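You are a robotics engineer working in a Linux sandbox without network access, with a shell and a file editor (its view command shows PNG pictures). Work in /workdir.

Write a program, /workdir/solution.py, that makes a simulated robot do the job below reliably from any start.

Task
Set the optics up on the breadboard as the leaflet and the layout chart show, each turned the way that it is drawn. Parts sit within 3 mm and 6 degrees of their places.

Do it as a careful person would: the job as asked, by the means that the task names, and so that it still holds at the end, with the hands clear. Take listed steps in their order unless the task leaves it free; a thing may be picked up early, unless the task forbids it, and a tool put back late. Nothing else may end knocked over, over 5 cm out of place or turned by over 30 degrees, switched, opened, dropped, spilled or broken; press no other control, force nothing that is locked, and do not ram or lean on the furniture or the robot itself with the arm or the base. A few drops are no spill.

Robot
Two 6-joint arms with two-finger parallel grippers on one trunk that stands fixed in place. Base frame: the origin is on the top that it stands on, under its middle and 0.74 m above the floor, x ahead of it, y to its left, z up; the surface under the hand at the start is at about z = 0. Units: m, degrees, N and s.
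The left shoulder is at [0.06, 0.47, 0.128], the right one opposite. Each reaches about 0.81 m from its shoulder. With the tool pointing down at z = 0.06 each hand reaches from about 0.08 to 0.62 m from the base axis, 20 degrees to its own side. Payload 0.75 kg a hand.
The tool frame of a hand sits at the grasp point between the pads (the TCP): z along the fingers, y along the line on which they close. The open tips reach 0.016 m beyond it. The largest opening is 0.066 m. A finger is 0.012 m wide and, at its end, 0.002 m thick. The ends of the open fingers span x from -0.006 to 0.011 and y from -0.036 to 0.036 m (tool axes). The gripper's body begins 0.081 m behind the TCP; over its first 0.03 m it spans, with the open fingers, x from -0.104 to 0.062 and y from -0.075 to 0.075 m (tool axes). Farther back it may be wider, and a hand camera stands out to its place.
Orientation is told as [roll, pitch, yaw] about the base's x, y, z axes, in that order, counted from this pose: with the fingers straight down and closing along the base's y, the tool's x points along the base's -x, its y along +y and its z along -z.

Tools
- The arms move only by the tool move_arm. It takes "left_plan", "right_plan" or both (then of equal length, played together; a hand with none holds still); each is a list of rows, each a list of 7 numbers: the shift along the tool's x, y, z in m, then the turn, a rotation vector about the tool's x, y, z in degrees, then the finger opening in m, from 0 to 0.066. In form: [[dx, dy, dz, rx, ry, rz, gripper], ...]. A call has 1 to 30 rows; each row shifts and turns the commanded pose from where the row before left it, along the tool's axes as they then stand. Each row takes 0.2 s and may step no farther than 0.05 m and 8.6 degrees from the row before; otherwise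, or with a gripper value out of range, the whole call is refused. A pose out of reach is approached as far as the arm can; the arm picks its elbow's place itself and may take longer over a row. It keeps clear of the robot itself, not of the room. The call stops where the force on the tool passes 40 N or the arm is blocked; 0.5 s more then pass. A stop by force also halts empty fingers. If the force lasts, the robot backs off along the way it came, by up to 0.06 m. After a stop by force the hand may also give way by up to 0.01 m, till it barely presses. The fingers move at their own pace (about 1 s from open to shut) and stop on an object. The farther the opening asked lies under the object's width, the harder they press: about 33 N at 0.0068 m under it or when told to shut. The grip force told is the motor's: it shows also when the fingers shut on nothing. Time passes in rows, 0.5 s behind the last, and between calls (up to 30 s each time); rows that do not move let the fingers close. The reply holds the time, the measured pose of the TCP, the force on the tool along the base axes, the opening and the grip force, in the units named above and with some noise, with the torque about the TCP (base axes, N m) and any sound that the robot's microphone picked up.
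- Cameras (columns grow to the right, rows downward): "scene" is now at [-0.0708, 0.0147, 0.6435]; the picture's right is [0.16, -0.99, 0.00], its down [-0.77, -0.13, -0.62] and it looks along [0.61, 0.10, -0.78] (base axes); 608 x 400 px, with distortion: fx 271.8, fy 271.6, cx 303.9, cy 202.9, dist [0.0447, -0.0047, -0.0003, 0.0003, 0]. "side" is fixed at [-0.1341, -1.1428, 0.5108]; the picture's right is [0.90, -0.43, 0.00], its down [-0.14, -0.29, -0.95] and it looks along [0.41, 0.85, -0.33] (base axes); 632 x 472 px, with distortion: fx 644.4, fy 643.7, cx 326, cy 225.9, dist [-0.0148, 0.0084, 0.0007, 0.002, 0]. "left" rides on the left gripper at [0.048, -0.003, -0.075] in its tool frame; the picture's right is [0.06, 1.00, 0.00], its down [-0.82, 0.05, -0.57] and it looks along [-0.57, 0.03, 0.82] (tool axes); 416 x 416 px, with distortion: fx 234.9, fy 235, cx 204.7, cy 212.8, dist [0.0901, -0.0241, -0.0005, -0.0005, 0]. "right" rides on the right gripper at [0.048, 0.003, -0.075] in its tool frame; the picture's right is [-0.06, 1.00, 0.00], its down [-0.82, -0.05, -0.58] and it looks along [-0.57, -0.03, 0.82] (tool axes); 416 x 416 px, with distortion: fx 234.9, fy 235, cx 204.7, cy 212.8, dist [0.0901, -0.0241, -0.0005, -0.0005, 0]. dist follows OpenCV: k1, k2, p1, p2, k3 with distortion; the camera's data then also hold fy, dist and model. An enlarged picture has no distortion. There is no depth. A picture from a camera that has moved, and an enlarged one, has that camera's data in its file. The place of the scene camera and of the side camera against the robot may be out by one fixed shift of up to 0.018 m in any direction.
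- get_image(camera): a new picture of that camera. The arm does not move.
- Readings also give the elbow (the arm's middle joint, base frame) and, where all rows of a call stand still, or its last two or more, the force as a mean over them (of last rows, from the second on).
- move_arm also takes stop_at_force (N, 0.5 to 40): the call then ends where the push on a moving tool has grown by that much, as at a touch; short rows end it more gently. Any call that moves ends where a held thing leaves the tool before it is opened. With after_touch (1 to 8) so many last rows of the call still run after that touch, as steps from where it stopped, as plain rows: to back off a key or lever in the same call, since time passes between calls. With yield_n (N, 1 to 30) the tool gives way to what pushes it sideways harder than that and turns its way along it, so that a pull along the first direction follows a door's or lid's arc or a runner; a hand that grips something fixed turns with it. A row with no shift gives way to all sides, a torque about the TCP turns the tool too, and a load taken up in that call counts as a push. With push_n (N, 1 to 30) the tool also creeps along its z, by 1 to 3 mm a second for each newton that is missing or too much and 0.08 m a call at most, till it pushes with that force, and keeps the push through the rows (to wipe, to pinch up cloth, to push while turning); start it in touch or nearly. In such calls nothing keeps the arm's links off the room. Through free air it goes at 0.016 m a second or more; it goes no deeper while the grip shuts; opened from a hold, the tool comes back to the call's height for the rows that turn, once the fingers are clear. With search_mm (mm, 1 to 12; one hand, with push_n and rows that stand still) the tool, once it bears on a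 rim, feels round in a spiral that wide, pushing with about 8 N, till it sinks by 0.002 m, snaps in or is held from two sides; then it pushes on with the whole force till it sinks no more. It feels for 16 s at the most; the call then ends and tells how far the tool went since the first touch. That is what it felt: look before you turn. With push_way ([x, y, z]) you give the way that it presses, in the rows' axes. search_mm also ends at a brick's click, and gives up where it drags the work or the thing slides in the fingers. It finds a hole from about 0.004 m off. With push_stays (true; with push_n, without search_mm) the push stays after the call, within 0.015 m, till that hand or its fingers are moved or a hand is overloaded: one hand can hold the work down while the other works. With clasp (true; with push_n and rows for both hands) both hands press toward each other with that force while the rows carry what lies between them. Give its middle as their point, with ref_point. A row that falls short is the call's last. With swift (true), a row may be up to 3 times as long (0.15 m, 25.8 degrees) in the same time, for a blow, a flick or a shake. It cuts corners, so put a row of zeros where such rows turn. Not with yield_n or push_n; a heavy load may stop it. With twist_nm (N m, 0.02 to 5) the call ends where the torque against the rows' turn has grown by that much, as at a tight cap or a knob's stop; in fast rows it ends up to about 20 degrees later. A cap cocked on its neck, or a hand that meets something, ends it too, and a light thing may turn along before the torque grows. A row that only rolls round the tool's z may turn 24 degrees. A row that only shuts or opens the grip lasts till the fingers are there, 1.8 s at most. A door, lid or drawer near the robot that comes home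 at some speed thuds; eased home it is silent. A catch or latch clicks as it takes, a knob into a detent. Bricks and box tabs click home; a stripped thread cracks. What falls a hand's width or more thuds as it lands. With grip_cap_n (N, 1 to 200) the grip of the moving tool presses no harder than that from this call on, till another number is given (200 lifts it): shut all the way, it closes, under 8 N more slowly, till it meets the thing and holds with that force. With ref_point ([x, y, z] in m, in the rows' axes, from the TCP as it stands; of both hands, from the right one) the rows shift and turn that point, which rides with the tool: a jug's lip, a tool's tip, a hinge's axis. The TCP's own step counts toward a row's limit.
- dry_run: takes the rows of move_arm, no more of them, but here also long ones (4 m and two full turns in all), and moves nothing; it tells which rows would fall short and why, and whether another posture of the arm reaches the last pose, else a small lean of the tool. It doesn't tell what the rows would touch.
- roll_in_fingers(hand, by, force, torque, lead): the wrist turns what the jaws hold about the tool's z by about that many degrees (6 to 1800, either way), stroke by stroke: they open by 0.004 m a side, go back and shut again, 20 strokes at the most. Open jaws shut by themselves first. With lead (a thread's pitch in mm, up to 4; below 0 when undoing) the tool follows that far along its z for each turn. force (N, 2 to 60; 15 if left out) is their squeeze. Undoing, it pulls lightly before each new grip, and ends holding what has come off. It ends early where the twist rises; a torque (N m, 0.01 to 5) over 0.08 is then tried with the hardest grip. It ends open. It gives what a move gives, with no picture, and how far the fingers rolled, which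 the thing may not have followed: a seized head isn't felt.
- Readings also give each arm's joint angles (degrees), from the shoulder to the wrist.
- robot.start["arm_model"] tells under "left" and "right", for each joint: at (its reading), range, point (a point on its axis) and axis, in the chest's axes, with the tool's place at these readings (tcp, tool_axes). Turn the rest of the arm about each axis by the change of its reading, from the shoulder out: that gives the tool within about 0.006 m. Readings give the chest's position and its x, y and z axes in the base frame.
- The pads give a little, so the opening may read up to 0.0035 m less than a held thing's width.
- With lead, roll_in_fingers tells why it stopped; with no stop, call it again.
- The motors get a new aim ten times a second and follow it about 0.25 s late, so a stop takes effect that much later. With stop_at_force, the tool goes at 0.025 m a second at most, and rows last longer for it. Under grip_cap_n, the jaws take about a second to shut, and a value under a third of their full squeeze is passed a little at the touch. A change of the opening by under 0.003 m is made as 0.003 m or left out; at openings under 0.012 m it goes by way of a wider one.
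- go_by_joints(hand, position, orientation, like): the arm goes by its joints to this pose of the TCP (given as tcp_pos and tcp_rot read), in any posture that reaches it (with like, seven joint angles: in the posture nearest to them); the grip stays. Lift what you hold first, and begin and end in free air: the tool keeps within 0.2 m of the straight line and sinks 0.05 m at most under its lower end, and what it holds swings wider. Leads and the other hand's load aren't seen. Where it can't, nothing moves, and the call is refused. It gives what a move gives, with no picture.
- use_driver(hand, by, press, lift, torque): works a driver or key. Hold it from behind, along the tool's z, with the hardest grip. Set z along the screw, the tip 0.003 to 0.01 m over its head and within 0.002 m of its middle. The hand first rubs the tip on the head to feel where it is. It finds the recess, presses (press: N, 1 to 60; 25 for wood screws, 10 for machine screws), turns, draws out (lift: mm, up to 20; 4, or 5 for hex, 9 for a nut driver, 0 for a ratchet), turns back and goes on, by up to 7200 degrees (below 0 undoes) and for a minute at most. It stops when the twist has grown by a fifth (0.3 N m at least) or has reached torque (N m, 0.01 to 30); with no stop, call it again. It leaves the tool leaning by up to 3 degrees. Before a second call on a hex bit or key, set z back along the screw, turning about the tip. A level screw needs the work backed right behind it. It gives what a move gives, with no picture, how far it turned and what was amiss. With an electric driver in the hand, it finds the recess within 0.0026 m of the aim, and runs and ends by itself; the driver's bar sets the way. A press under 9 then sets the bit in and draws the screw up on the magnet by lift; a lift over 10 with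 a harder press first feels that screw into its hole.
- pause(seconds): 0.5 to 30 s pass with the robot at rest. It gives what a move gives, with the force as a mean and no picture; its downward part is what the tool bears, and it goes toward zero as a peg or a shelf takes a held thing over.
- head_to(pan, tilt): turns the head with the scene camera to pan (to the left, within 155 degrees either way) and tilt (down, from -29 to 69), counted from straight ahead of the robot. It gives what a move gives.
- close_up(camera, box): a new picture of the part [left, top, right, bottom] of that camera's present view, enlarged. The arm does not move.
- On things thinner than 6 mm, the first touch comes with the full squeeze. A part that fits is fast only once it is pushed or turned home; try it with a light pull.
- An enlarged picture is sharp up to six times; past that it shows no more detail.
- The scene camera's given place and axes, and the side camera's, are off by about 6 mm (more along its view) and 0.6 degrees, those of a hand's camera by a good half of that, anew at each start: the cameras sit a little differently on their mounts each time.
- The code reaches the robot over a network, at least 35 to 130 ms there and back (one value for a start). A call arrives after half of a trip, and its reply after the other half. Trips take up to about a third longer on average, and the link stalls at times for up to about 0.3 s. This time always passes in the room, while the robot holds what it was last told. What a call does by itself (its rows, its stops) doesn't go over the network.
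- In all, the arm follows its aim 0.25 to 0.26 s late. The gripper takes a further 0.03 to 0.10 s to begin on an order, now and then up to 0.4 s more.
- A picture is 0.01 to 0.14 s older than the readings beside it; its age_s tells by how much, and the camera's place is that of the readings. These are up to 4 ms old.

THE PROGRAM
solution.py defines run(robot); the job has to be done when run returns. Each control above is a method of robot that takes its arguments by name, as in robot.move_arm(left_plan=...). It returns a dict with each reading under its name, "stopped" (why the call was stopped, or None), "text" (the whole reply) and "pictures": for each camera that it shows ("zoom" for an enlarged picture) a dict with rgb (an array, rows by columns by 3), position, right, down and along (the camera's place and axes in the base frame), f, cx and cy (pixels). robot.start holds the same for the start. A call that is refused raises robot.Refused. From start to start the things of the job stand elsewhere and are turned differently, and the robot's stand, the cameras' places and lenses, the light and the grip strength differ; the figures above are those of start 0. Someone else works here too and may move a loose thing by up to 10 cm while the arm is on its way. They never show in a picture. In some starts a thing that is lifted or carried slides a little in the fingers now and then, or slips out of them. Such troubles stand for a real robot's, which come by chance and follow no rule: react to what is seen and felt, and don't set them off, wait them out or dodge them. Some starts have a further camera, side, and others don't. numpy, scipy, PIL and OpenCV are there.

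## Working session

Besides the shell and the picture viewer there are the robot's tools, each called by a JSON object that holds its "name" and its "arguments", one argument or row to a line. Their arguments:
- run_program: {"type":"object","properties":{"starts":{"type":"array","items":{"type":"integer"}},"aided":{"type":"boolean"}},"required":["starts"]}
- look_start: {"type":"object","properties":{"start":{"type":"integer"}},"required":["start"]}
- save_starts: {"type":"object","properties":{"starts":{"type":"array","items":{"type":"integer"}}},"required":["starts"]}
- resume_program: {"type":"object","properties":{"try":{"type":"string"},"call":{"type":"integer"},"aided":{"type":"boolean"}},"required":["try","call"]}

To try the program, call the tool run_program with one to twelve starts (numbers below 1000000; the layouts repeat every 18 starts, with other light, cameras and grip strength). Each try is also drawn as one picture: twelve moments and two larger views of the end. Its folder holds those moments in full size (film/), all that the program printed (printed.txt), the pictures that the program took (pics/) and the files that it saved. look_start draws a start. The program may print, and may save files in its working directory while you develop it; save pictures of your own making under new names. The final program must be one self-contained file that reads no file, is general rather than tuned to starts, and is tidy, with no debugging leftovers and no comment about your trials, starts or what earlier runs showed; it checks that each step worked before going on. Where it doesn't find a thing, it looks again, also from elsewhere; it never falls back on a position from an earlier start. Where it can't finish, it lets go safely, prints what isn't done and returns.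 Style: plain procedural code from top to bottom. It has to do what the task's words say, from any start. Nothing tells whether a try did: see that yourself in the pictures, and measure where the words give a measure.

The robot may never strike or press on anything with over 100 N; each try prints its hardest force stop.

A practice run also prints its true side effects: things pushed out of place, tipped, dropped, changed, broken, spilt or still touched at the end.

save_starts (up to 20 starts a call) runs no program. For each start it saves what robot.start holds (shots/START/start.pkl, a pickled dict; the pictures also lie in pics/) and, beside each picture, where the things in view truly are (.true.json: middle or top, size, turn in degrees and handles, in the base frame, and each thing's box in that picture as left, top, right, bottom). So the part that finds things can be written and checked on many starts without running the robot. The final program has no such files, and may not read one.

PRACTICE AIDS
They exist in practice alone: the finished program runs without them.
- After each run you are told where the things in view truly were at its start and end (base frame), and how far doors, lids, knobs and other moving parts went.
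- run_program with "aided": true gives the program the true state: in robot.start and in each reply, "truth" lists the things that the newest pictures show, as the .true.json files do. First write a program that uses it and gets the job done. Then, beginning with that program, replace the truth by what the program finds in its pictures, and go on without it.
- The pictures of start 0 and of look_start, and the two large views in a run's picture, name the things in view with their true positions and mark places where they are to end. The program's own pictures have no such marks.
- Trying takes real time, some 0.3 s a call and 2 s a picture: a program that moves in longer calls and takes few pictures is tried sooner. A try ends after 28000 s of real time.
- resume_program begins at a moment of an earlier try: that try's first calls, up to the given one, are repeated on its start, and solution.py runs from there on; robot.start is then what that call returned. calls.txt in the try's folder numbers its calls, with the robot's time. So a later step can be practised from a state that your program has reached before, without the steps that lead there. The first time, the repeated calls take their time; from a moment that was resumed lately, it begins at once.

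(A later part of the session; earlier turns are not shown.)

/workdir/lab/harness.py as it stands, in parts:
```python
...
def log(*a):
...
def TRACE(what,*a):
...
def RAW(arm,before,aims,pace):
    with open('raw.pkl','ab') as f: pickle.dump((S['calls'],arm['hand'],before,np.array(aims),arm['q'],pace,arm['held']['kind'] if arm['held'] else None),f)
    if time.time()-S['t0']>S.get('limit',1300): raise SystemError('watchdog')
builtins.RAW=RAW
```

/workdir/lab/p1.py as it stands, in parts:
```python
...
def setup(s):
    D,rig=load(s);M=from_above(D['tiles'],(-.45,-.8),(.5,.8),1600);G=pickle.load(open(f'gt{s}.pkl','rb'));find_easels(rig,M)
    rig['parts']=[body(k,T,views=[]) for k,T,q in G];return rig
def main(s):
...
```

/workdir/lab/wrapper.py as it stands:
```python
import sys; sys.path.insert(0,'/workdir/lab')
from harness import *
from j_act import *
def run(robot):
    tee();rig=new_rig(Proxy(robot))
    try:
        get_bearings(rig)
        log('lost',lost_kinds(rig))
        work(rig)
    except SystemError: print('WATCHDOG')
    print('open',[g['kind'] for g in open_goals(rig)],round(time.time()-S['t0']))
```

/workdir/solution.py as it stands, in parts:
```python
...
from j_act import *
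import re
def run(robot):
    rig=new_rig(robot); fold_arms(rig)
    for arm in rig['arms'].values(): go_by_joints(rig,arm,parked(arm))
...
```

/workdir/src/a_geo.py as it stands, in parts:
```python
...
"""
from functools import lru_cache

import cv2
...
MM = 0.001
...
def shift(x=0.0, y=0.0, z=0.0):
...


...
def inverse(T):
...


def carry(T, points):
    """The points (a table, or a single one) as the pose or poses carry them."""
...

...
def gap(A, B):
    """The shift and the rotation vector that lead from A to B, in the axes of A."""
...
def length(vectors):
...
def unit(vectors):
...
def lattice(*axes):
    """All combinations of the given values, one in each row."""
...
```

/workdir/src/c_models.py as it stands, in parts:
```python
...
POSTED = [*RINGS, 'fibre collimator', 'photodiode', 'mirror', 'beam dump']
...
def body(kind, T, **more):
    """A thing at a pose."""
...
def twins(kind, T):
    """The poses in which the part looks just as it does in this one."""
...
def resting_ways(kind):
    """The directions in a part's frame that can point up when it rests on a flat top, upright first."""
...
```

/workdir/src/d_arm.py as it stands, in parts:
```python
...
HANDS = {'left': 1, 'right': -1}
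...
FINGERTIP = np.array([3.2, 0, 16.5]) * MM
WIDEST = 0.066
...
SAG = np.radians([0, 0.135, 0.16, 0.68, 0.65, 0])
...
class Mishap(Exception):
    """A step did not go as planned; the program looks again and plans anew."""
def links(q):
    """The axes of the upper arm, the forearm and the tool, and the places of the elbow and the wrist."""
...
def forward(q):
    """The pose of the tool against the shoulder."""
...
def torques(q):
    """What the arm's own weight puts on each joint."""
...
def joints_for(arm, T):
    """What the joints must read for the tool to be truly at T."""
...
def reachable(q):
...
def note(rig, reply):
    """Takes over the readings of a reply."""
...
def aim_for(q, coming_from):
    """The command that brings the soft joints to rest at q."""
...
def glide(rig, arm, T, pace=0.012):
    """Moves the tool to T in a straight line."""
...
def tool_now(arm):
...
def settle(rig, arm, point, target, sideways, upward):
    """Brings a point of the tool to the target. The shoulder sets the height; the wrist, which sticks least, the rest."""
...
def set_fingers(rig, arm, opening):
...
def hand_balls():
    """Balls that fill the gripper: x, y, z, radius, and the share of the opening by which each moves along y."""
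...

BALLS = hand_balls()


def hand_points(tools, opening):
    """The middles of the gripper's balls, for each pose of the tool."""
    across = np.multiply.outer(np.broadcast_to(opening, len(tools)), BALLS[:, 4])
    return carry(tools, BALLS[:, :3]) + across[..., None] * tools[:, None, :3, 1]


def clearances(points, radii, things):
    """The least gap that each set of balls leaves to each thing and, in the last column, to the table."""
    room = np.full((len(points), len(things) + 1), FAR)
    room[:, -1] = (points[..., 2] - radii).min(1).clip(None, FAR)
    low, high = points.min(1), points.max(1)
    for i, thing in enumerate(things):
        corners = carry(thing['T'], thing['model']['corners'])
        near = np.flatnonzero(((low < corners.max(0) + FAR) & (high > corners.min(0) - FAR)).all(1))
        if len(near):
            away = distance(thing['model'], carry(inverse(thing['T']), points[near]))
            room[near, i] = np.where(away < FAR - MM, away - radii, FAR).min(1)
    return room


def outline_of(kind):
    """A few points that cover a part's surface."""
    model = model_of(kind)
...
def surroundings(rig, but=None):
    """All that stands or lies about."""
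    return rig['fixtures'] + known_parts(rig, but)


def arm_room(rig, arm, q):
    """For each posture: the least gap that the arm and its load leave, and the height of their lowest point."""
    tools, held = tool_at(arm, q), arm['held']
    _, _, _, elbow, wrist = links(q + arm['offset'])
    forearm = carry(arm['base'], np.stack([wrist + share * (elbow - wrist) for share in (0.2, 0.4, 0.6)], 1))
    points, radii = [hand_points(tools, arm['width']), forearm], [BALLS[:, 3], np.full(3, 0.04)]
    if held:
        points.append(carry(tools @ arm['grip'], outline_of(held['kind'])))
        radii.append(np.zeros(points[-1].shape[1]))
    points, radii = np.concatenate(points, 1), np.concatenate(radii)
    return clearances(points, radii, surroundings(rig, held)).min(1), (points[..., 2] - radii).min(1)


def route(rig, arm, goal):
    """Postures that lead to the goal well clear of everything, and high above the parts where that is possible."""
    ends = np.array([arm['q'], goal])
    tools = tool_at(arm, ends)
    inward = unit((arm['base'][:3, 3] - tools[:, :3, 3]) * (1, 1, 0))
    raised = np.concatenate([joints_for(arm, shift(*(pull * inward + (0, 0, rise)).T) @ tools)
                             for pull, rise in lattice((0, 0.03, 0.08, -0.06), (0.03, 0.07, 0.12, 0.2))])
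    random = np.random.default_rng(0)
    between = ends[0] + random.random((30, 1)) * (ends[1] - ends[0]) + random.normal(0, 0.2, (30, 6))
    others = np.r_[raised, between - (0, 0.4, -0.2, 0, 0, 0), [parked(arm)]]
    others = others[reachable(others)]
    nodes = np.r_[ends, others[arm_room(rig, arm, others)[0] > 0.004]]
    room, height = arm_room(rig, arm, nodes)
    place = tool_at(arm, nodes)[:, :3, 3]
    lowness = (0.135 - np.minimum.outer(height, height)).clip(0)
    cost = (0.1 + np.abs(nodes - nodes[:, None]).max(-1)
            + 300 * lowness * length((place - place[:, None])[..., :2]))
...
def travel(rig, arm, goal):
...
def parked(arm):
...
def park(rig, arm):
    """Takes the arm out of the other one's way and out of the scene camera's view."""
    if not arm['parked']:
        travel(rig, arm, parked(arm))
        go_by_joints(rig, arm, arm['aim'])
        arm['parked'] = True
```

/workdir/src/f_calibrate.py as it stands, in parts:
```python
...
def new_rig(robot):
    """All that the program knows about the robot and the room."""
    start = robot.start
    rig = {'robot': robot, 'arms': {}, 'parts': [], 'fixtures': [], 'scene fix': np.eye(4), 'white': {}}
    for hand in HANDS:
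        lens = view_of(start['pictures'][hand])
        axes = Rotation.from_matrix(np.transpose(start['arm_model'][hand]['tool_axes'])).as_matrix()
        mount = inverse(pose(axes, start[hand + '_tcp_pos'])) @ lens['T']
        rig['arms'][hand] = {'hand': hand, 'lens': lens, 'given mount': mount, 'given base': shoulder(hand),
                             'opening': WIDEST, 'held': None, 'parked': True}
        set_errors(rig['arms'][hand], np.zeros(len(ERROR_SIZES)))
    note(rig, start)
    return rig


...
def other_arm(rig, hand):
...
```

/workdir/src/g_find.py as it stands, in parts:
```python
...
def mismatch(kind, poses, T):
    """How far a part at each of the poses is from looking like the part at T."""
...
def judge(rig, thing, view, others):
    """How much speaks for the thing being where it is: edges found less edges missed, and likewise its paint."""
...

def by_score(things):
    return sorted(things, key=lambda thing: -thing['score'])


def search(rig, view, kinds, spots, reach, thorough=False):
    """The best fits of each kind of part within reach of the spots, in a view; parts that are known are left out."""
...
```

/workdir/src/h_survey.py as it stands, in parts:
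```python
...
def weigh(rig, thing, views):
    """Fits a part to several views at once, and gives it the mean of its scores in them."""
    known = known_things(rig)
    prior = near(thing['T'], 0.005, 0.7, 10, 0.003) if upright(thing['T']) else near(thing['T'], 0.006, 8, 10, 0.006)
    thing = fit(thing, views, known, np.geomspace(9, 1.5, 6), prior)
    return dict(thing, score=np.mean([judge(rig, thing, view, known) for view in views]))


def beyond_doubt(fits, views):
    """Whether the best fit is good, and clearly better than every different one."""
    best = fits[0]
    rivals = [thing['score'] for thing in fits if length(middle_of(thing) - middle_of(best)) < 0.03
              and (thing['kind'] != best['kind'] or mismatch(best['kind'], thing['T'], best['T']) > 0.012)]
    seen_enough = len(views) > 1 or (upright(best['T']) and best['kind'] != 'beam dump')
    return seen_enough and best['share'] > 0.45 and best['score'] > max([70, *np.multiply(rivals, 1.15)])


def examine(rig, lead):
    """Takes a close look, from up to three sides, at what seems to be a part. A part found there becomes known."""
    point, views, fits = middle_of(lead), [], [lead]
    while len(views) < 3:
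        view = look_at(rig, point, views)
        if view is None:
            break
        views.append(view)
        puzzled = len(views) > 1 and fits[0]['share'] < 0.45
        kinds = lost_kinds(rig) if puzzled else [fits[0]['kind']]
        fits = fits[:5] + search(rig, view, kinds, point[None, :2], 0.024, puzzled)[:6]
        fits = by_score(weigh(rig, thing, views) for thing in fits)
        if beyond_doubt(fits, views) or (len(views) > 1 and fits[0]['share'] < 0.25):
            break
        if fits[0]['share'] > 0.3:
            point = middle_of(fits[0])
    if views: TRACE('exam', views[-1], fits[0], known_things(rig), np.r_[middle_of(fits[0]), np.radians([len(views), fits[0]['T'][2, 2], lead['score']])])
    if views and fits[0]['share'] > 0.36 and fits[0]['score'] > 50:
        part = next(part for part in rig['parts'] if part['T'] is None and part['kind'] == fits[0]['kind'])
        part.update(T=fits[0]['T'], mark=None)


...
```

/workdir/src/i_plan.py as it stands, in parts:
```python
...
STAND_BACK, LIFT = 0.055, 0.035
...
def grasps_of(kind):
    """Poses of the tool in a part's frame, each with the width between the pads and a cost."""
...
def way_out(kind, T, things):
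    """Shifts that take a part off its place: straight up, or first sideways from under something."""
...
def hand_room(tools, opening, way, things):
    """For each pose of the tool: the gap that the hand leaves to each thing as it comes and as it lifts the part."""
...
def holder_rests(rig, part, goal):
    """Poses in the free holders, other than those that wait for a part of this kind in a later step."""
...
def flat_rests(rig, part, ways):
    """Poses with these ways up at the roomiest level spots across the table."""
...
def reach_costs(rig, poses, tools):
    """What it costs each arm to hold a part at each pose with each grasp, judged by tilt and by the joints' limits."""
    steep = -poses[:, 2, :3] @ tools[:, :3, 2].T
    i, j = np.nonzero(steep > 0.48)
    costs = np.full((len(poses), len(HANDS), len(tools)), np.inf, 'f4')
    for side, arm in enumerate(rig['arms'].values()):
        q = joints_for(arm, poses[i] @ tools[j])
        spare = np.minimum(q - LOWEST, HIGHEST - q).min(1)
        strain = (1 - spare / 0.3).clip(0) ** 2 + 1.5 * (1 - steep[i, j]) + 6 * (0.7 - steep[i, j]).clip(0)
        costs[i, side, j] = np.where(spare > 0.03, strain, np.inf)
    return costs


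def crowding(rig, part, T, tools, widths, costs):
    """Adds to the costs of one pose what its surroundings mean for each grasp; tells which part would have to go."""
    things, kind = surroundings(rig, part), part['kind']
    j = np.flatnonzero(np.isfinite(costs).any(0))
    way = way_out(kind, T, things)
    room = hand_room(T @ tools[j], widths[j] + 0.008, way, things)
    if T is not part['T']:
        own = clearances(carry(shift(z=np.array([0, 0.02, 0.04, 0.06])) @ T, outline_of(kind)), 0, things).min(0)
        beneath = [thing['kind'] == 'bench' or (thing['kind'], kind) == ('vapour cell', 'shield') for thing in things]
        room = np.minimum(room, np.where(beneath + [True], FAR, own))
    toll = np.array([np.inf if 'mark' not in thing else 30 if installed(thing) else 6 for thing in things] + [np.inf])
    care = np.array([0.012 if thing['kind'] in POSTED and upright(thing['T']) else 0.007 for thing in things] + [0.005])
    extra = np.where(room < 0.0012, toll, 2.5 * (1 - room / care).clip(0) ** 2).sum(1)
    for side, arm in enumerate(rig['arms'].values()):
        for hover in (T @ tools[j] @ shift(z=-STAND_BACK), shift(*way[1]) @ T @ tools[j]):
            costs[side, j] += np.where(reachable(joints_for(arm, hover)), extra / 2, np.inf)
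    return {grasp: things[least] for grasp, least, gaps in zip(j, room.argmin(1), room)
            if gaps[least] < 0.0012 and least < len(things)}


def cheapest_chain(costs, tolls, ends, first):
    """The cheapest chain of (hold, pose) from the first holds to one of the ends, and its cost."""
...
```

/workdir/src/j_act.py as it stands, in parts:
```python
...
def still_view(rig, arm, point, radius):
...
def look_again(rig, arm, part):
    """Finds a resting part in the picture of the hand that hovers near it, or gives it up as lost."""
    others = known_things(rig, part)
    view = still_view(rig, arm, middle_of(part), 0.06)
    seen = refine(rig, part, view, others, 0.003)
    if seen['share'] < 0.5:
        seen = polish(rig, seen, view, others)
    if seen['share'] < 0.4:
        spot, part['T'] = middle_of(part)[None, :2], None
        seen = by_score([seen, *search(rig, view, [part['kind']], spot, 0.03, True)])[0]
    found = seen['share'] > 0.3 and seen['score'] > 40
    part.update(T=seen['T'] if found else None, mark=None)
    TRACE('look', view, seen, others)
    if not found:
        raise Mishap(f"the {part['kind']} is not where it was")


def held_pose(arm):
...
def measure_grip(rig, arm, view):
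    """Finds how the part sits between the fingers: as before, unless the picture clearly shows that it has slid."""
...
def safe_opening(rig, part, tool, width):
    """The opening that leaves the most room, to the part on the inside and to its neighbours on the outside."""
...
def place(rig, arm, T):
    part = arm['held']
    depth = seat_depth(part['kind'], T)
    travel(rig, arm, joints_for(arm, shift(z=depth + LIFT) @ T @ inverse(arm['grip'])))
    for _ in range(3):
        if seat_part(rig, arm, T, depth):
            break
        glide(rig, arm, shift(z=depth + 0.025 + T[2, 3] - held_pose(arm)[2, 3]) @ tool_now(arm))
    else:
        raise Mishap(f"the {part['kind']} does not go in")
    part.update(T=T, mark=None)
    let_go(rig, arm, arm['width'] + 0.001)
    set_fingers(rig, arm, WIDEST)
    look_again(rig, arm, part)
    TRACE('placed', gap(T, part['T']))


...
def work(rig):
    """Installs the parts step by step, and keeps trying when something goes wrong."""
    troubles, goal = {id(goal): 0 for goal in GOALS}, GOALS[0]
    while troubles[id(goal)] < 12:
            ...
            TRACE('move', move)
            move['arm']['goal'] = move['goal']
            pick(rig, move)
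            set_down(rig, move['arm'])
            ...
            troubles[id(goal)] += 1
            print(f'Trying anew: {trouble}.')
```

View /tmp/m.png

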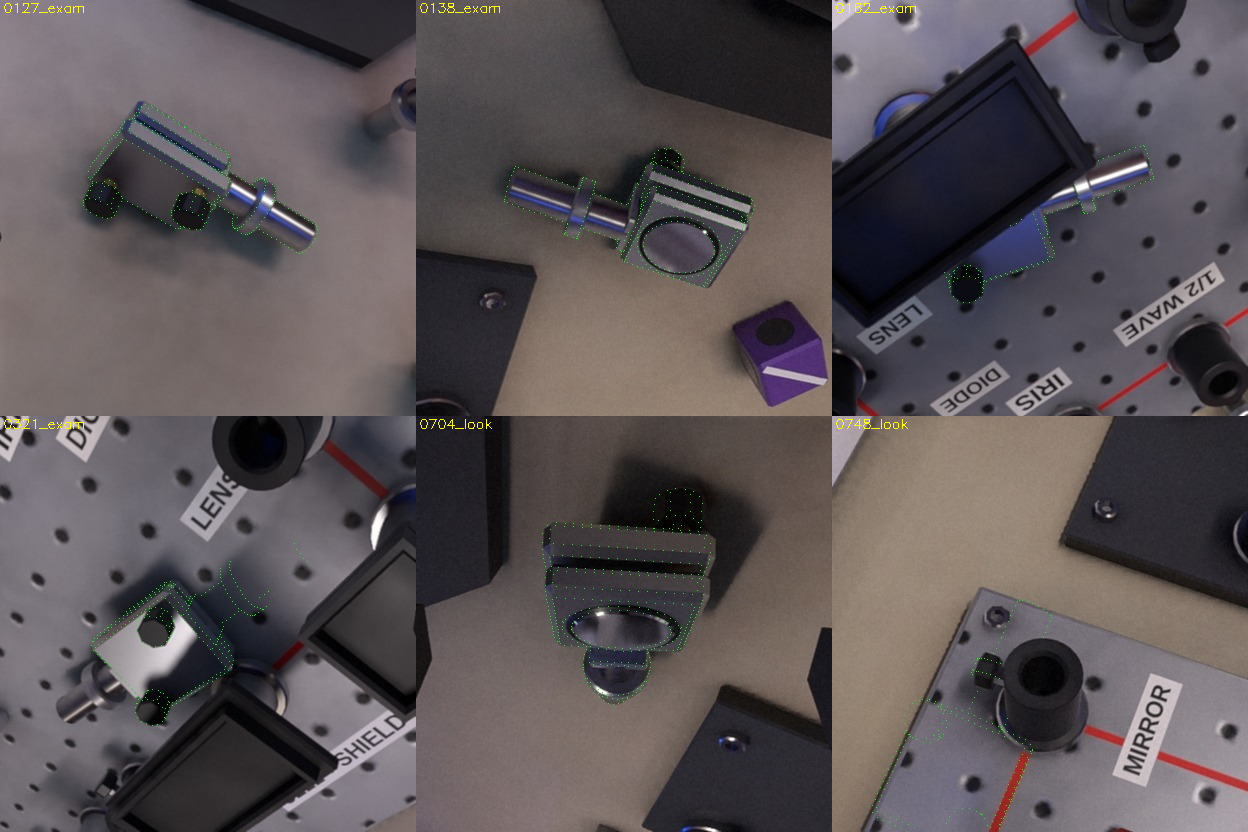

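```bash
cd /workdir; cp lab/wrapper.py solution.py; cat > /tmp/ed.py <<'E'
import sys
def sub(f,a,b,n=1):
    p='/workdir/src/'+f; s=open(p).read()
    assert s.count(a)>=1,(f,a)
    assert n==0 or s.count(a)==n,(f,a,s.count(a))
    open(p,'w').write(s.replace(a,b))
def fn(f,name,new):
    """replace a whole top-level function"""
    p='/workdir/src/'+f; s=open(p).read()
    i=s.index('\ndef '+name+'(')+1; j=s.find('\n\n\n',i)
    s=s[:i]+new.strip('\n')+(s[j:] if j>0 else '\n')
    open(p,'w').write(s)
E
cp /tmp/ed.py lab/ed.py; cat > /tmp/e1.py <<'E'
from ed import *
sub('a_geo.py','from functools import lru_cache\n','import re\nfrom functools import lru_cache\n')
fn('d_arm.py','send','''
def rows_between(arm, postures):
    T = forward(postures)
    return [[*step[:3].tolist(), *np.degrees(step[3:]).tolist(), float(arm['opening'])] for step in gap(T[:-1], T[1:])]


def send(rig, arm, aims, pace=0.04):
    """Leads the commanded joint angles through the aims, in rows of at most `pace` metres."""
    postures = [arm['aim']]
    before = arm['q'], arm['aim']
    for q in aims:
        count, excess = 1, np.inf
        while excess > 1:
            leg = np.linspace(postures[-1], q, count + 1)
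            steps = gap(forward(leg[:-1]), forward(leg[1:]))
            excess = max(length(steps[:, :3]).max() / pace, length(steps[:, 3:]).max() / min(0.145, 8 * pace))
            count = int(np.ceil(count * excess))
        postures += list(leg[1:])
    for first in range(0, len(postures) - 1, 30):
        some = np.array(postures[first:first + 31])
        reply = note(rig, rig['robot'].move_arm(**{arm['hand'] + '_plan': rows_between(arm, some)}))
        stopped = reply['stopped'] or 'commanded pose' in reply['text']
        arm['aim'] = arm['q'] if stopped else some[-1]
        if stopped or 'out of reach' in reply['text']:
            raise Mishap(f"the {arm['hand']} arm {reply['stopped'] or 'fell short'}")
    RAW(arm, before, aims, pace)
''')
sub('d_arm.py','''BALLS = hand_balls()
''','''BALLS = hand_balls()
# Larger balls that the robot, of its own accord, keeps off its base and its upper arm.
GUARD = np.array([(2, 33, -1, 28), (2, -33, -1, 28), (2, 35, -45, 44), (2, -35, -45, 44), (-2, 64, -82, 30),
                  (-2, -64, -82, 30), (-81, 0, -114, 43), (52, 0, -82, 26)]) * MM


def guard_room(q):
    """Roughly the gap that is left before the robot holds the hand back from its own body."""
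    balls, up = carry(forward(q), GUARD[:, :3]), links(q)[0][..., None, :, 2]
    from_base = np.hypot((length(balls[..., :2]) - 0.099).clip(0), (balls[..., 2] + 0.054).clip(0))
    from_arm = length(balls - up * (balls * up).sum(-1, keepdims=True).clip(0)) - 0.033
    return (np.minimum(from_base, from_arm) - GUARD[:, 3]).min(-1)


def robot_agrees(rig, arm, tools):
    """Whether the robot would take the tool to these poses. It is asked only if they are close to its body."""
    q = joints_for(arm, tools)
    aims = q - SAG * torques(q)
    if guard_room(aims).min() > 0.03:
        return True
    postures = np.r_[np.linspace(arm['aim'], parked(arm), 4), np.linspace(parked(arm), aims[0], 6)[1:-1], aims]
    text = rig['robot'].dry_run(**{arm['hand'] + '_plan': rows_between(arm, postures)})['text']
    short = re.search(r'fall short: row ([\\d, ]+)', text)
    return not short or int(short[1].split(',')[-1]) < len(postures) - len(aims)
''')
sub('d_arm.py',"""    return clearances(points, radii, surroundings(rig, held)).min(1), (points[..., 2] - radii).min(1)
""","""    room = np.minimum(clearances(points, radii, surroundings(rig, held)).min(1), guard_room(q) + 0.006)
    return room, (points[..., 2] - radii).min(1)
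""")
sub('d_arm.py',"""                             for pull, rise in lattice((0, 0.03, 0.08, -0.06), (0.03, 0.07, 0.12, 0.2))])
""","""                             for pull, rise in lattice((0, 0.03, 0.08, -0.06), (0.03, 0.07, 0.12, 0.2))]
                            + [joints_for(arm, tools @ shift(z=-back)) for back in (0.03, 0.06)])
""")
sub('f_calibrate.py',"'held': None, 'parked': True}","'held': None, 'parked': True, 'failures': []}")
sub('g_find.py','''def by_score(things):''','''def convincing(thing):
    """Whether a fit is good enough to be taken for a part."""
    return thing['score'] + 300 * (thing['share'] - 0.3) > 85


def stands_free(thing, others):
    """Whether a fit keeps out of the other parts and the fixtures."""
    others = [other for other in others if {other['kind'], thing['kind']} != {'shield', 'vapour cell'}
              and other['kind'] != 'bench']
    return (clearances(carry(thing['T'], outline_of(thing['kind']))[None], 0, others)[0, :-1] > -0.0035).all()


def by_score(things):''')
sub('h_survey.py',"""    return dict(thing, score=np.mean([judge(rig, thing, view, known) for view in views]))
""","""    score = np.mean([judge(rig, thing, view, known) for view in views])
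    return dict(thing, score=score - 200 * (not stands_free(thing, known)))
""")
sub('h_survey.py',"""    return seen_enough and best['share'] > 0.45 and best['score'] > max([70, *np.multiply(rivals, 1.15)])
""","""    clear = best['share'] > 0.45 or best['score'] > 130
    return seen_enough and clear and best['score'] > max([70, *np.multiply(rivals, 1.15)])
""")
sub('h_survey.py',"if views and fits[0]['share'] > 0.36 and fits[0]['score'] > 50:","if views and convincing(fits[0]):")
sub('h_survey.py',"puzzled = len(views) > 1 and fits[0]['share'] < 0.45","puzzled = len(views) > 1 and not convincing(fits[0])")
sub('i_plan.py',"""    for side, arm in enumerate(rig['arms'].values()):
        for hover in (T @ tools[j] @ shift(z=-STAND_BACK), shift(*way[1]) @ T @ tools[j]):
            costs[side, j] += np.where(reachable(joints_for(arm, hover)), extra / 2, np.inf)
""","""    for side, arm in enumerate(rig['arms'].values()):
        q = joints_for(arm, np.array([at, at @ shift(z=-STAND_BACK), shift(*way[1]) @ at]))
        guard = guard_room(q).min(0)
        shunned = sum(2.5 * np.exp(-length(gap(tool, at) / np.repeat((0.02, 0.5), 3)) ** 2) for tool in arm['failures'])
        costs[side, j] += np.where(reachable(q).all(0) & (guard > -0.012),
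                                   extra + shunned + 2 * (1 - guard / 0.02).clip(0) ** 2, np.inf)
""")
sub('i_plan.py',"""    way = way_out(kind, T, things)
    room = hand_room(T @ tools[j], widths[j] + 0.008, way, things)
""","""    way, at = way_out(kind, T, things), T @ tools[j]
    room = hand_room(at, widths[j] + 0.008, way, things)
""")
fn('i_plan.py','plan','''
def stations_of(chain):
    """Each (hold, pose) at which a chain picks the part up or sets it down."""
    return [(hold, i) for (hold, after), (_, before) in zip(chain, [(None, 0), *chain]) for i in (before, after)]


def hand_stations(arm, tool):
    """The poses that the tool goes through to pinch something, with a margin toward the arm's base."""
    inward = unit((arm['base'][:3, 3] - tool[:3, 3]) * (1, 1, 0))
    return np.array([tool @ shift(z=-STAND_BACK), shift(*0.003 * inward - (0, 0, 0.004)) @ tool, shift(z=LIFT) @ tool])


def plan(rig, part, goal, holder=None):
    """The next move that takes a part toward its goal or, without a goal, to a place out of the way.

    A move names the arm, its grasp and where it sets the part down, and a part that has to go first, if any.
    The holder is the arm that has the part already, if one has.
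    """
    kind, arms, (tools, widths, grasp_costs) = part['kind'], [*rig['arms'].values()], grasps_of(part['kind'])
    if holder:
        tools, widths = np.r_[[inverse(holder['grip'])], tools], np.r_[holder['width'], widths]
        grasp_costs = np.r_[0, grasp_costs]
    ways = resting_ways(kind)
    targets = twins(kind, goal['T']) if goal else np.zeros((0, 4, 4))
    rests = holder_rests(rig, part, goal) if kind in POSTED else flat_rests(rig, part, ways[:1])
    others = flat_rests(rig, part, ways[1:][ways[1:, 2] > -0.5 - (kind not in POSTED)])
    poses = np.r_[[part['T']], targets, rests, others]
    group = np.repeat([0, 1, 2, 3], [1, len(targets), len(rests), len(others)])
    aside = (np.abs(poses[:, :2, 3]) > (0.18, 0.24)).any(1) & (length(poses[:, :3, 3] - part['T'][:3, 3]) > 0.06)
    ends, tolls = group == 1 if goal else aside & (group == 2), np.array([np.inf, 2, 2, 3])[group]
    costs = np.full((len(poses), len(arms), len(tools)), np.inf, 'f4')
    flat, blockers = costs.reshape(len(poses), -1), {0: {}}
    if holder:
        costs[0, [*HANDS].index(holder['hand']), 0] = 0
    else:
        costs[0] = reach_costs(rig, poses[:1], tools)[0] + grasp_costs / 2
        blockers[0] = crowding(rig, part, part['T'], tools, widths, costs[0])
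    for widest, enough in ((1, 4.5), (2, 9), (3, 0)):
        costs[group == widest] = reach_costs(rig, poses[group == widest], tools) + grasp_costs / 2
        while True:
            chain, total = cheapest_chain(flat, tolls, ends, flat[0])
            stations = [(*divmod(hold, len(tools)), i) for hold, i in stations_of(chain)][bool(holder):]
            unchecked = {i for _, _, i in stations} - set(blockers)
            for i in unchecked:
                blockers[i] = crowding(rig, part, poses[i], tools, widths, costs[i])
            refused = [(i, side, j) for side, j, i in stations if not unchecked
                       and not robot_agrees(rig, arms[side], hand_stations(arms[side], poses[i] @ tools[j]))]
            for entry in refused:
                costs[entry] = np.inf
            if not unchecked and not refused:
                break
        if total < enough:
            break
    if not chain:
        return dict(cost=np.inf, part=part, blocker=None)
    side, j = divmod(chain[0][0], len(tools))
    blocker = next((blockers[i][k] for _, k, i in stations if k in blockers[i]), None)
    return dict(cost=total, part=part, goal=goal, arm=arms[side], grasp=tools[j], width=widths[j],
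                T=poses[chain[0][1]], blocker=blocker, moves=len(chain))
''')
sub('j_act.py',"    found = seen['share'] > 0.3 and seen['score'] > 40\n","    found = convincing(seen)\n")
fn('j_act.py','let_go','''
def let_go(rig, arm, part, width):
    """Eases the arm, opens the fingers and draws them back."""
    here = tool_now(arm)
    send(rig, arm, [aim_for(arm['q'], arm['q'])])
    arm['held'] = None
    set_fingers(rig, arm, safe_opening(rig, part, here, width))
    glide(rig, arm, here @ shift(z=-STAND_BACK))
''')
fn('j_act.py','pick','''
def approach(rig, arm, part, grasp, width):
    """Brings the open fingers round the part, with a look at it before each stretch. Returns the tool's target."""
    expected = part['T']
    travel(rig, arm, joints_for(arm, expected @ grasp @ shift(z=-STAND_BACK)))
    for back, sideways, upward in ((0.03, 0.0025, 0.005), (0, 0.0013, 0.002)):
        look_again(rig, arm, part)
        part['T'] = min(twins(part['kind'], part['T']), key=lambda T: length(gap(expected, T)[3:]))
        if mismatch(part['kind'], expected, part['T']) > 0.007:
            raise Mishap(f"the {part['kind']} has moved")
        target = part['T'] @ grasp @ shift(z=-back)
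        if back:
            set_fingers(rig, arm, safe_opening(rig, part, part['T'] @ grasp, width))
        arm['attempt'] = part['T'] @ grasp
        glide(rig, arm, target)
        TRACE('glide', gap(target, tool_now(arm)))
        settle(rig, arm, FINGERTIP, carry(target, FINGERTIP), sideways, upward)
    TRACE('settled', gap(target, tool_now(arm)))
    if length(carry(target, FINGERTIP) - carry(tool_now(arm), FINGERTIP)) > 0.0045:
        raise Mishap(f"the fingers did not get to the {part['kind']}")
    return target


def pick(rig, move):
    part, arm = move['part'], move['arm']
    park(rig, other_arm(rig, arm['hand']))
    target = approach(rig, arm, part, move['grasp'], move['width'])
    set_fingers(rig, arm, 0)
    TRACE('shut', round(arm['width'] - move['width'], 4))
    if not -0.005 < arm['width'] - move['width'] < 0.003:
        let_go(rig, arm, part, max(arm['width'], move['width']))
        raise Mishap(f"the fingers missed the {part['kind']}")
    here = tool_now(arm)
    off_centre = carry(inverse(here), carry(target, FINGERTIP))[1]
    arm.update(held=part, grip=shift(y=-off_centre) @ inverse(here) @ part['T'], clearest=0.5, goal=move['goal'])
    for step in way_out(part['kind'], part['T'], surroundings(rig, part)):
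        glide(rig, arm, shift(*step) @ here)
    measure_grip(rig, arm, still_view(rig, arm, carry(held_pose(arm), part['model']['centre']), 0.055))
    arm['attempt'] = None
''')
sub('j_act.py',"""    travel(rig, arm, joints_for(arm, shift(z=depth + LIFT) @ T @ inverse(arm['grip'])))
""","""    travel(rig, arm, joints_for(arm, shift(z=depth + LIFT) @ T @ inverse(arm['grip'])))
    arm['attempt'] = T @ inverse(arm['grip'])
""")
sub('j_act.py',"""    let_go(rig, arm, arm['width'] + 0.001)
    set_fingers(rig, arm, WIDEST)
    look_again(rig, arm, part)
""","""    let_go(rig, arm, part, arm['width'] + 0.001)
    widen(rig, arm)
    look_again(rig, arm, part)
    arm['attempt'] = None
""")
sub('j_act.py','''def approach(''','''def widen(rig, arm):
    """Opens the fingers fully, to clear the camera's view, if there is room for that."""
    if clearances(hand_points(tool_now(arm)[None], WIDEST), BALLS[:, 3], surroundings(rig)).min() > 0.004:
        set_fingers(rig, arm, WIDEST)


def approach(''')
sub('j_act.py',"""            move['arm']['goal'] = move['goal']
""","")
sub('j_act.py',"""            print(f'Trying anew: {trouble}.')""","""            print(f'Trying anew: {trouble}.')
            for arm in rig['arms'].values():
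                if arm['attempt'] is not None:
                    arm.update(failures=[*arm['failures'], arm['attempt']], attempt=None)""")
sub('f_calibrate.py',"'failures': []}","'attempt': None, 'failures': []}")
sub('d_arm.py',"""        travel(rig, arm, parked(arm))
        go_by_joints""","""        travel(rig, arm, parked(arm))
        if arm['opening'] < WIDEST and not arm['held']:
            set_fingers(rig, arm, WIDEST)
        go_by_joints""")
E
cd lab; python /tmp/e1.py 2>&1 | tail -3; PYTHONPATH=/workdir/lab python - <<'E'
import re
s=open('/workdir/lab/p1.py').read()
s=s.replace("views=[]","mark=None").replace("return rig\n","[a.update(failures=[]) for a in rig['arms'].values()];return rig\nimport i_plan\ni_plan.robot_agrees=lambda rig,arm,tools: guard_room(joints_for(arm,tools)).min()>0\n")
open('/workdir/lab/p1.py','w').write(s)
E
export OMP_NUM_THREADS=1 OPENBLAS_NUM_THREADS=1; (python p1.py 0 1 2 3 4 > /tmp/a.txt 2>&1 &  python p1.py 5 6 7 8 9 > /tmp/b.txt 2>&1; wait); cat /tmp/a.txt /tmp/b.txt
```

```text
0 48 iris l2.5/1 22>22 | half blk:lens,l2.1/1 15>15,l2.1/1 15>15 | isol r4.0/2 0>0,l2.0/1 0>0 | fibr l2.1/1 15>15 | lens l2.4/1 30>30 | phot r2.2/1 0>0 | mirr r6.8/2 11>7 10s,r3.7/1 53>45 8s | mirr l7.8/2 18>38,l3.7/1 45>45 | quar r2.4/1 30>30 | filt r4.0/2 0>0,l2.0/1 0>0 | mirr l7.5/2 10>17 15s,l3.7/1 53>45 | vapo r2.3/1 15>15 | beam r2.0/1 0>0 | spli l2.1/1 15>15 | shie l2.0/1 1>0
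1 65 iris r7.3/2 5>5 11s,r3.7/1 50>45 | half l4.4/1 45>45 | isol r2.9/1 30>30 | fibr l4.2/1 46>45 | lens r3.7/1 24>22 | phot l4.0/2 0>0,r2.0/1 0>0 | mirr r6.5/2 54>45 12s,r2.1/1 0>0 22s | mirr l8.4/2 30>60,r2.2/1 0>0 | quar r2.6/1 26>26 | filt r2.9/1 15>15 | mirr l7.4/2 19>8 8s,l3.8/1 53>45 | vapo r2.2/1 0>0 | beam r2.0/1 1>0 | spli r2.0/1 0>0 | shie l2.1/1 15>15
2 66 iris r2.4/1 30>30 | half blk:mirr,l8.8/2 45>45 5s,l6.4/1 35>47 | isol r4.0/2 1>0,l2.0/1 0>0 | fibr l2.7/1 30>30 | lens l2.4/1 30>30 | phot l2.5/1 30>30 | mirr blk:quar,r2.0/1 0>0 13s,l5.8/2 45>45 13s,r2.1/1 0>0 15s | mirr r7.7/2 25>19 8s,r4.0/1 58>15 | quar r2.4/1 30>30 | filt r4.3/1 45>45 | mirr l7.4/2 23>8,l3.7/1 53>45 | vapo r2.3/1 15>15 | beam l5.1/1 38>45 | spli l2.1/1 14>15 | shie l2.0/1 1>0
3 46 iris r2.4/1 30>30 | half l2.1/1 15>15 | isol r4.0/2 0>0,l2.0/1 0>0 | fibr r4.1/2 0>0,l2.1/1 15>15 | lens l2.4/1 30>30 | phot l2.9/1 45>45 | mirr l7.1/2 6>7 19s,r3.8/1 53>45 17s | mirr l8.1/2 45>38,r3.6/1 45>45 | quar l2.9/1 28>26 | filt r2.9/1 45>45 | mirr blk:phot,r2.0/1 0>0,r8.9/2 18>17,l3.7/1 53>45 | vapo r2.3/1 15>15 | beam l2.1/1 1>0 | spli l2.1/1 15>15 | shie l2.1/1 15>15
4 56 iris r2.4/1 30>30 | half l2.0/1 0>0 | isol r4.1/2 15>15,l2.0/1 0>0 | fibr r4.0/2 2>0,l2.0/1 0>0 | lens r2.1/1 15>15 | phot l3.2/1 31>30 | mirr r7.2/2 23>22 15s,r3.9/1 53>45 10s | mirr l7.3/2 7>7 8s,r3.7/1 45>45 | quar r2.4/1 30>30 | filt r2.9/1 45>45 | mirr l7.2/2 6>7 14s,l4.1/1 53>45 | vapo r2.4/1 14>15 | beam r2.0/1 2>0 | spli l2.1/1 15>15 | shie l2.0/1 1>0
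5 27 iris r2.4/1 29>30 | half l2.0/1 0>0 | isol r4.0/2 0>0,l2.0/1 0>0 | fibr l2.1/1 15>15 | lens l2.4/1 30>30 | phot l2.9/1 45>45 | mirr l7.0/2 6>7 8s,r3.7/1 53>45 | mirr blk:mirr,r2.1/1 0>0,r2.1/1 0>0 | quar r2.4/1 30>30 | filt r3.2/1 45>45 | mirr blk:phot,r2.0/1 0>0,r7.4/2 9>8,l3.7/1 53>45 | vapo r3.2/1 15>15 | beam r2.0/1 1>0 | spli l2.6/1 15>15 | shie l2.3/1 16>15
6 26 iris r2.8/1 36>37 | half l2.0/1 0>0 | isol r4.0/2 0>0,l2.0/1 0>0 | fibr r4.1/2 15>15,l2.0/1 0>0 | lens l2.0/1 0>0 | phot l2.1/1 15>15 | mirr l6.2/2 45>45,r2.3/1 0>0 | mirr r4.9/1 31>60 8s | quar l2.9/1 30>30 | filt r4.0/2 0>0,l2.0/1 0>0 | mirr blk:half,l2.0/1 0>0 9s,l8.7/2 21>60,l2.1/1 0>0 | vapo r2.4/1 16>15 | beam r2.0/1 2>0 | spli l2.0/1 1>0 | shie l2.0/1 1>0
7 64 iris r2.7/1 26>26 | half l2.2/1 15>15 | isol r4.0/2 0>0,l2.0/1 0>0 | fibr r6.1/2 45>45,l2.0/1 0>0 | lens l2.4/1 30>30 | phot l4.1/2 15>15,r2.0/1 0>0 | mirr r5.8/2 45>45 13s,r2.1/1 0>0 12s | mirr r10.6/2 17>17 13s,r4.6/1 38>60 12s | quar r2.4/1 30>30 | filt r2.9/1 44>45 | mirr l10.9/2 54>30 11s,l3.0/1 45>45 | vapo r2.3/1 15>15 | beam r2.0/1 0>0 | spli l2.1/1 15>15 | shie l2.0/1 0>0
8 40 iris r2.1/1 15>15 | half l2.1/1 15>15 | isol r3.4/1 45>45 | fibr r4.1/2 14>15,l2.0/1 0>0 | lens l2.6/1 26>26 | phot l3.6/1 45>45 | mirr l7.7/2 9>8 11s,r3.7/1 53>45 6s | mirr l7.9/2 54>45 8s,r2.1/1 0>0 7s | quar r4.2/1 30>30 | filt r2.5/1 30>30 | mirr r8.3/2 2>17,l4.1/1 53>45 | vapo r2.2/1 2>0 | beam r2.1/1 15>15 | spli l2.2/1 15>15 | shie l2.0/1 0>0
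9 19 iris r2.0/1 0>0 | half l2.4/1 30>30 | isol r4.2/2 1>0,l2.1/1 15>15 | fibr l2.0/1 0>0 | lens l3.5/1 45>45 | phot l4.2/2 15>15,r2.0/1 0>0 | mirr r7.6/2 29>60 7s,r2.1/1 0>0 7s | mirr l7.5/2 17>16,r3.6/1 45>45 | quar r3.6/1 37>37 | filt r2.1/1 15>15 | mirr l6.1/1 56>60 | vapo r2.2/1 0>0 | beam r2.0/1 1>0 | spli l3.8/1 28>30 | shie l2.1/1 15>15
```

```bash
cd /workdir; cat > lab/l.sh <<'E'
#!/bin/bash
# brief log
for d in /workdir/runs/$1*; do echo "== $d"; grep "MOVE\|placed\|PRINT\|TEXT\|change\|lost\|REFUSED" $d/log.txt -h | grep -v "None stops so far" | sed 's/the commanded pose is now.*//; s/out of reach, approached as far as the arm can//' | tr -s ' ' | awk '/MOVE/{if(l)print l; l=$0; sub(/ from.* to /," to ",l); next} /placed/{sub(/.*placed/,"");print l" =>"$0; l=""; next} {if(l)print l; l=""; print}' | sed 's/MOVE //; s/cost //; s/ up1.00//; s/tilt //' | cut -c1-150; done
E
sed -i "s/S.get('limit',1300)/S.get('limit',1800)/" lab/harness.py
```

```text
(no output)
```

{"name": "run_program", "arguments": {
  "starts": [7,9]
}}

```text
start 7: the program ran to its end; ended at 1412 s after 1175 calls; force stops 0; side effects: none; picture: runs/020_start7/film.png
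truly, at the start (base frame, m): fibre collimator middle [0.185, -0.417, 0.039], turned -104.0 degrees; half-wave plate middle [0.207, 0.295, 0.041], turned 30.0 degrees; brass iris middle [0.538, -0.037, 0.045], turned 43.0 degrees; silver mirror middle [0.204, 0.437, 0.012], turned 7.0 degrees; silver mirror middle [0.247, -0.499, 0.019], turned -16.0 degrees; silver mirror middle [0.348, 0.062, 0.029], turned -15.0 degrees; quarter-wave plate middle [0.202, -0.142, 0.041], turned 119.0 degrees; focusing lens middle [0.383, 0.151, 0.053], turned -52.0 degrees; red photodiode middle [0.511, 0.08, 0.047], turned 86.0 degrees; beam dump middle [0.289, -0.381, 0.039], turned -97.0 degrees; optical isolator middle [0.102, -0.178, 0.013], turned 128.0 degrees; splitter cube middle [0.259, 0.534, 0.015], turned 38.0 degrees; vapour cell middle [0.128, -0.278, 0.014], turned -31.0 degrees; magnetic shield middle [0.484, 0.484, 0.017], turned 43.0 degrees; filter block middle [0.42, -0.37, 0.018], turned -41.0 degrees; leaflet middle [0.659, 0.283, 0.133], turned -90.0 degrees
truly, at the end (base frame, m): fibre collimator middle [0.46, 0.219, 0.06], turned 0.0 degrees; half-wave plate middle [0.46, 0.08, 0.061], turned 180.0 degrees; brass iris middle [0.46, 0.01, 0.065], turned 0.0 degrees; silver mirror middle [0.305, 0.232, 0.062], turned 0.0 degrees; silver mirror middle [0.299, -0.125, 0.062], turned 135.0 degrees; silver mirror middle [0.465, -0.125, 0.062], turned -136.0 degrees; quarter-wave plate middle [0.305, 0.124, 0.061], turned 178.0 degrees; focusing lens middle [0.36, -0.05, 0.061], turned -90.0 degrees; red photodiode middle [0.411, -0.05, 0.067], turned -90.0 degrees; beam dump middle [0.249, -0.05, 0.06], turned 90.0 degrees; optical isolator middle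 [0.46, 0.15, 0.083], turned -90.0 degrees; splitter cube middle [0.305, -0.05, 0.083], turned -90.0 degrees; vapour cell middle [0.305, 0.042, 0.083], turned -90.0 degrees; magnetic shield middle [0.305, 0.042, 0.085], turned 90.0 degrees; filter block middle [0.305, 0.174, 0.083], turned 179.0 degrees
Trying anew: the right arm stopped in row 3 (right hand): the held thing left the tool; the commanded pose is now the measured one.
Trying anew: the iris has slipped out of the fingers.
Trying anew: the left arm stopped in row 5 (left hand): the held thing left the tool; the commanded pose is now the measured one.
Trying anew: the mirror has slipped out of the fingers.
Trying anew: the right arm stopped in row 5 (right hand): the held thing left the tool; the commanded pose is now the measured one.
Trying anew: the vapour cell has slipped out of the fingers.
open [] 752

start 9: the program ran to its end; ended at 1100 s after 893 calls; force stops 0; side effects: none; picture: runs/020_start9/film.png
truly, at the start (base frame, m): fibre collimator middle [0.232, -0.017, 0.052], turned 53.0 degrees; half-wave plate middle [0.231, 0.24, 0.041], turned -95.0 degrees; brass iris middle [0.451, -0.285, 0.045], turned 42.0 degrees; silver mirror middle [0.357, 0.156, 0.026], turned -177.0 degrees; silver mirror middle [0.272, -0.279, 0.019], turned 86.0 degrees; silver mirror middle [0.233, 0.404, 0.019], turned -94.0 degrees; quarter-wave plate middle [0.191, -0.458, 0.041], turned -57.0 degrees; focusing lens middle [0.411, 0.436, 0.041], turned 131.0 degrees; red photodiode middle [0.52, 0.126, 0.047], turned -21.0 degrees; beam dump middle [0.395, -0.382, 0.047], turned 96.0 degrees; optical isolator middle [0.157, -0.287, 0.013], turned 42.0 degrees; splitter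 cube middle [0.169, 0.384, 0.015], turned 104.0 degrees; vapour cell middle [0.308, -0.521, 0.014], turned 85.0 degrees; magnetic shield middle [0.481, 0.36, 0.017], turned 7.0 degrees; filter block middle [0.524, -0.335, 0.018], turned -167.0 degrees; layout chart middle [0.669, -0.275, 0.133], turned -90.0 degrees
truly, at the end (base frame, m): fibre collimator middle [0.46, 0.119, 0.06], turned 0.0 degrees; half-wave plate middle [0.46, -0.02, 0.061], turned 0.0 degrees; brass iris middle [0.46, -0.09, 0.065], turned 0.0 degrees; silver mirror middle [0.305, 0.133, 0.062], turned 0.0 degrees; silver mirror middle [0.466, -0.225, 0.062], turned -135.0 degrees; silver mirror middle [0.299, -0.225, 0.062], turned 135.0 degrees; quarter-wave plate middle [0.305, 0.024, 0.061], turned 179.0 degrees; focusing lens middle [0.36, -0.15, 0.061], turned 90.0 degrees; red photodiode middle [0.411, -0.15, 0.067], turned -90.0 degrees; beam dump middle [0.249, -0.15, 0.06], turned 90.0 degrees; optical isolator middle [0.46, 0.05, 0.083], turned -90.0 degrees; splitter cube middle [0.305, -0.15, 0.083], turned -90.0 degrees; vapour cell middle [0.305, -0.058, 0.083], turned -90.0 degrees; magnetic shield middle [0.306, -0.058, 0.085], turned -90.0 degrees; filter block middle [0.305, 0.074, 0.083], turned 0.0 degrees
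open [] 560
```

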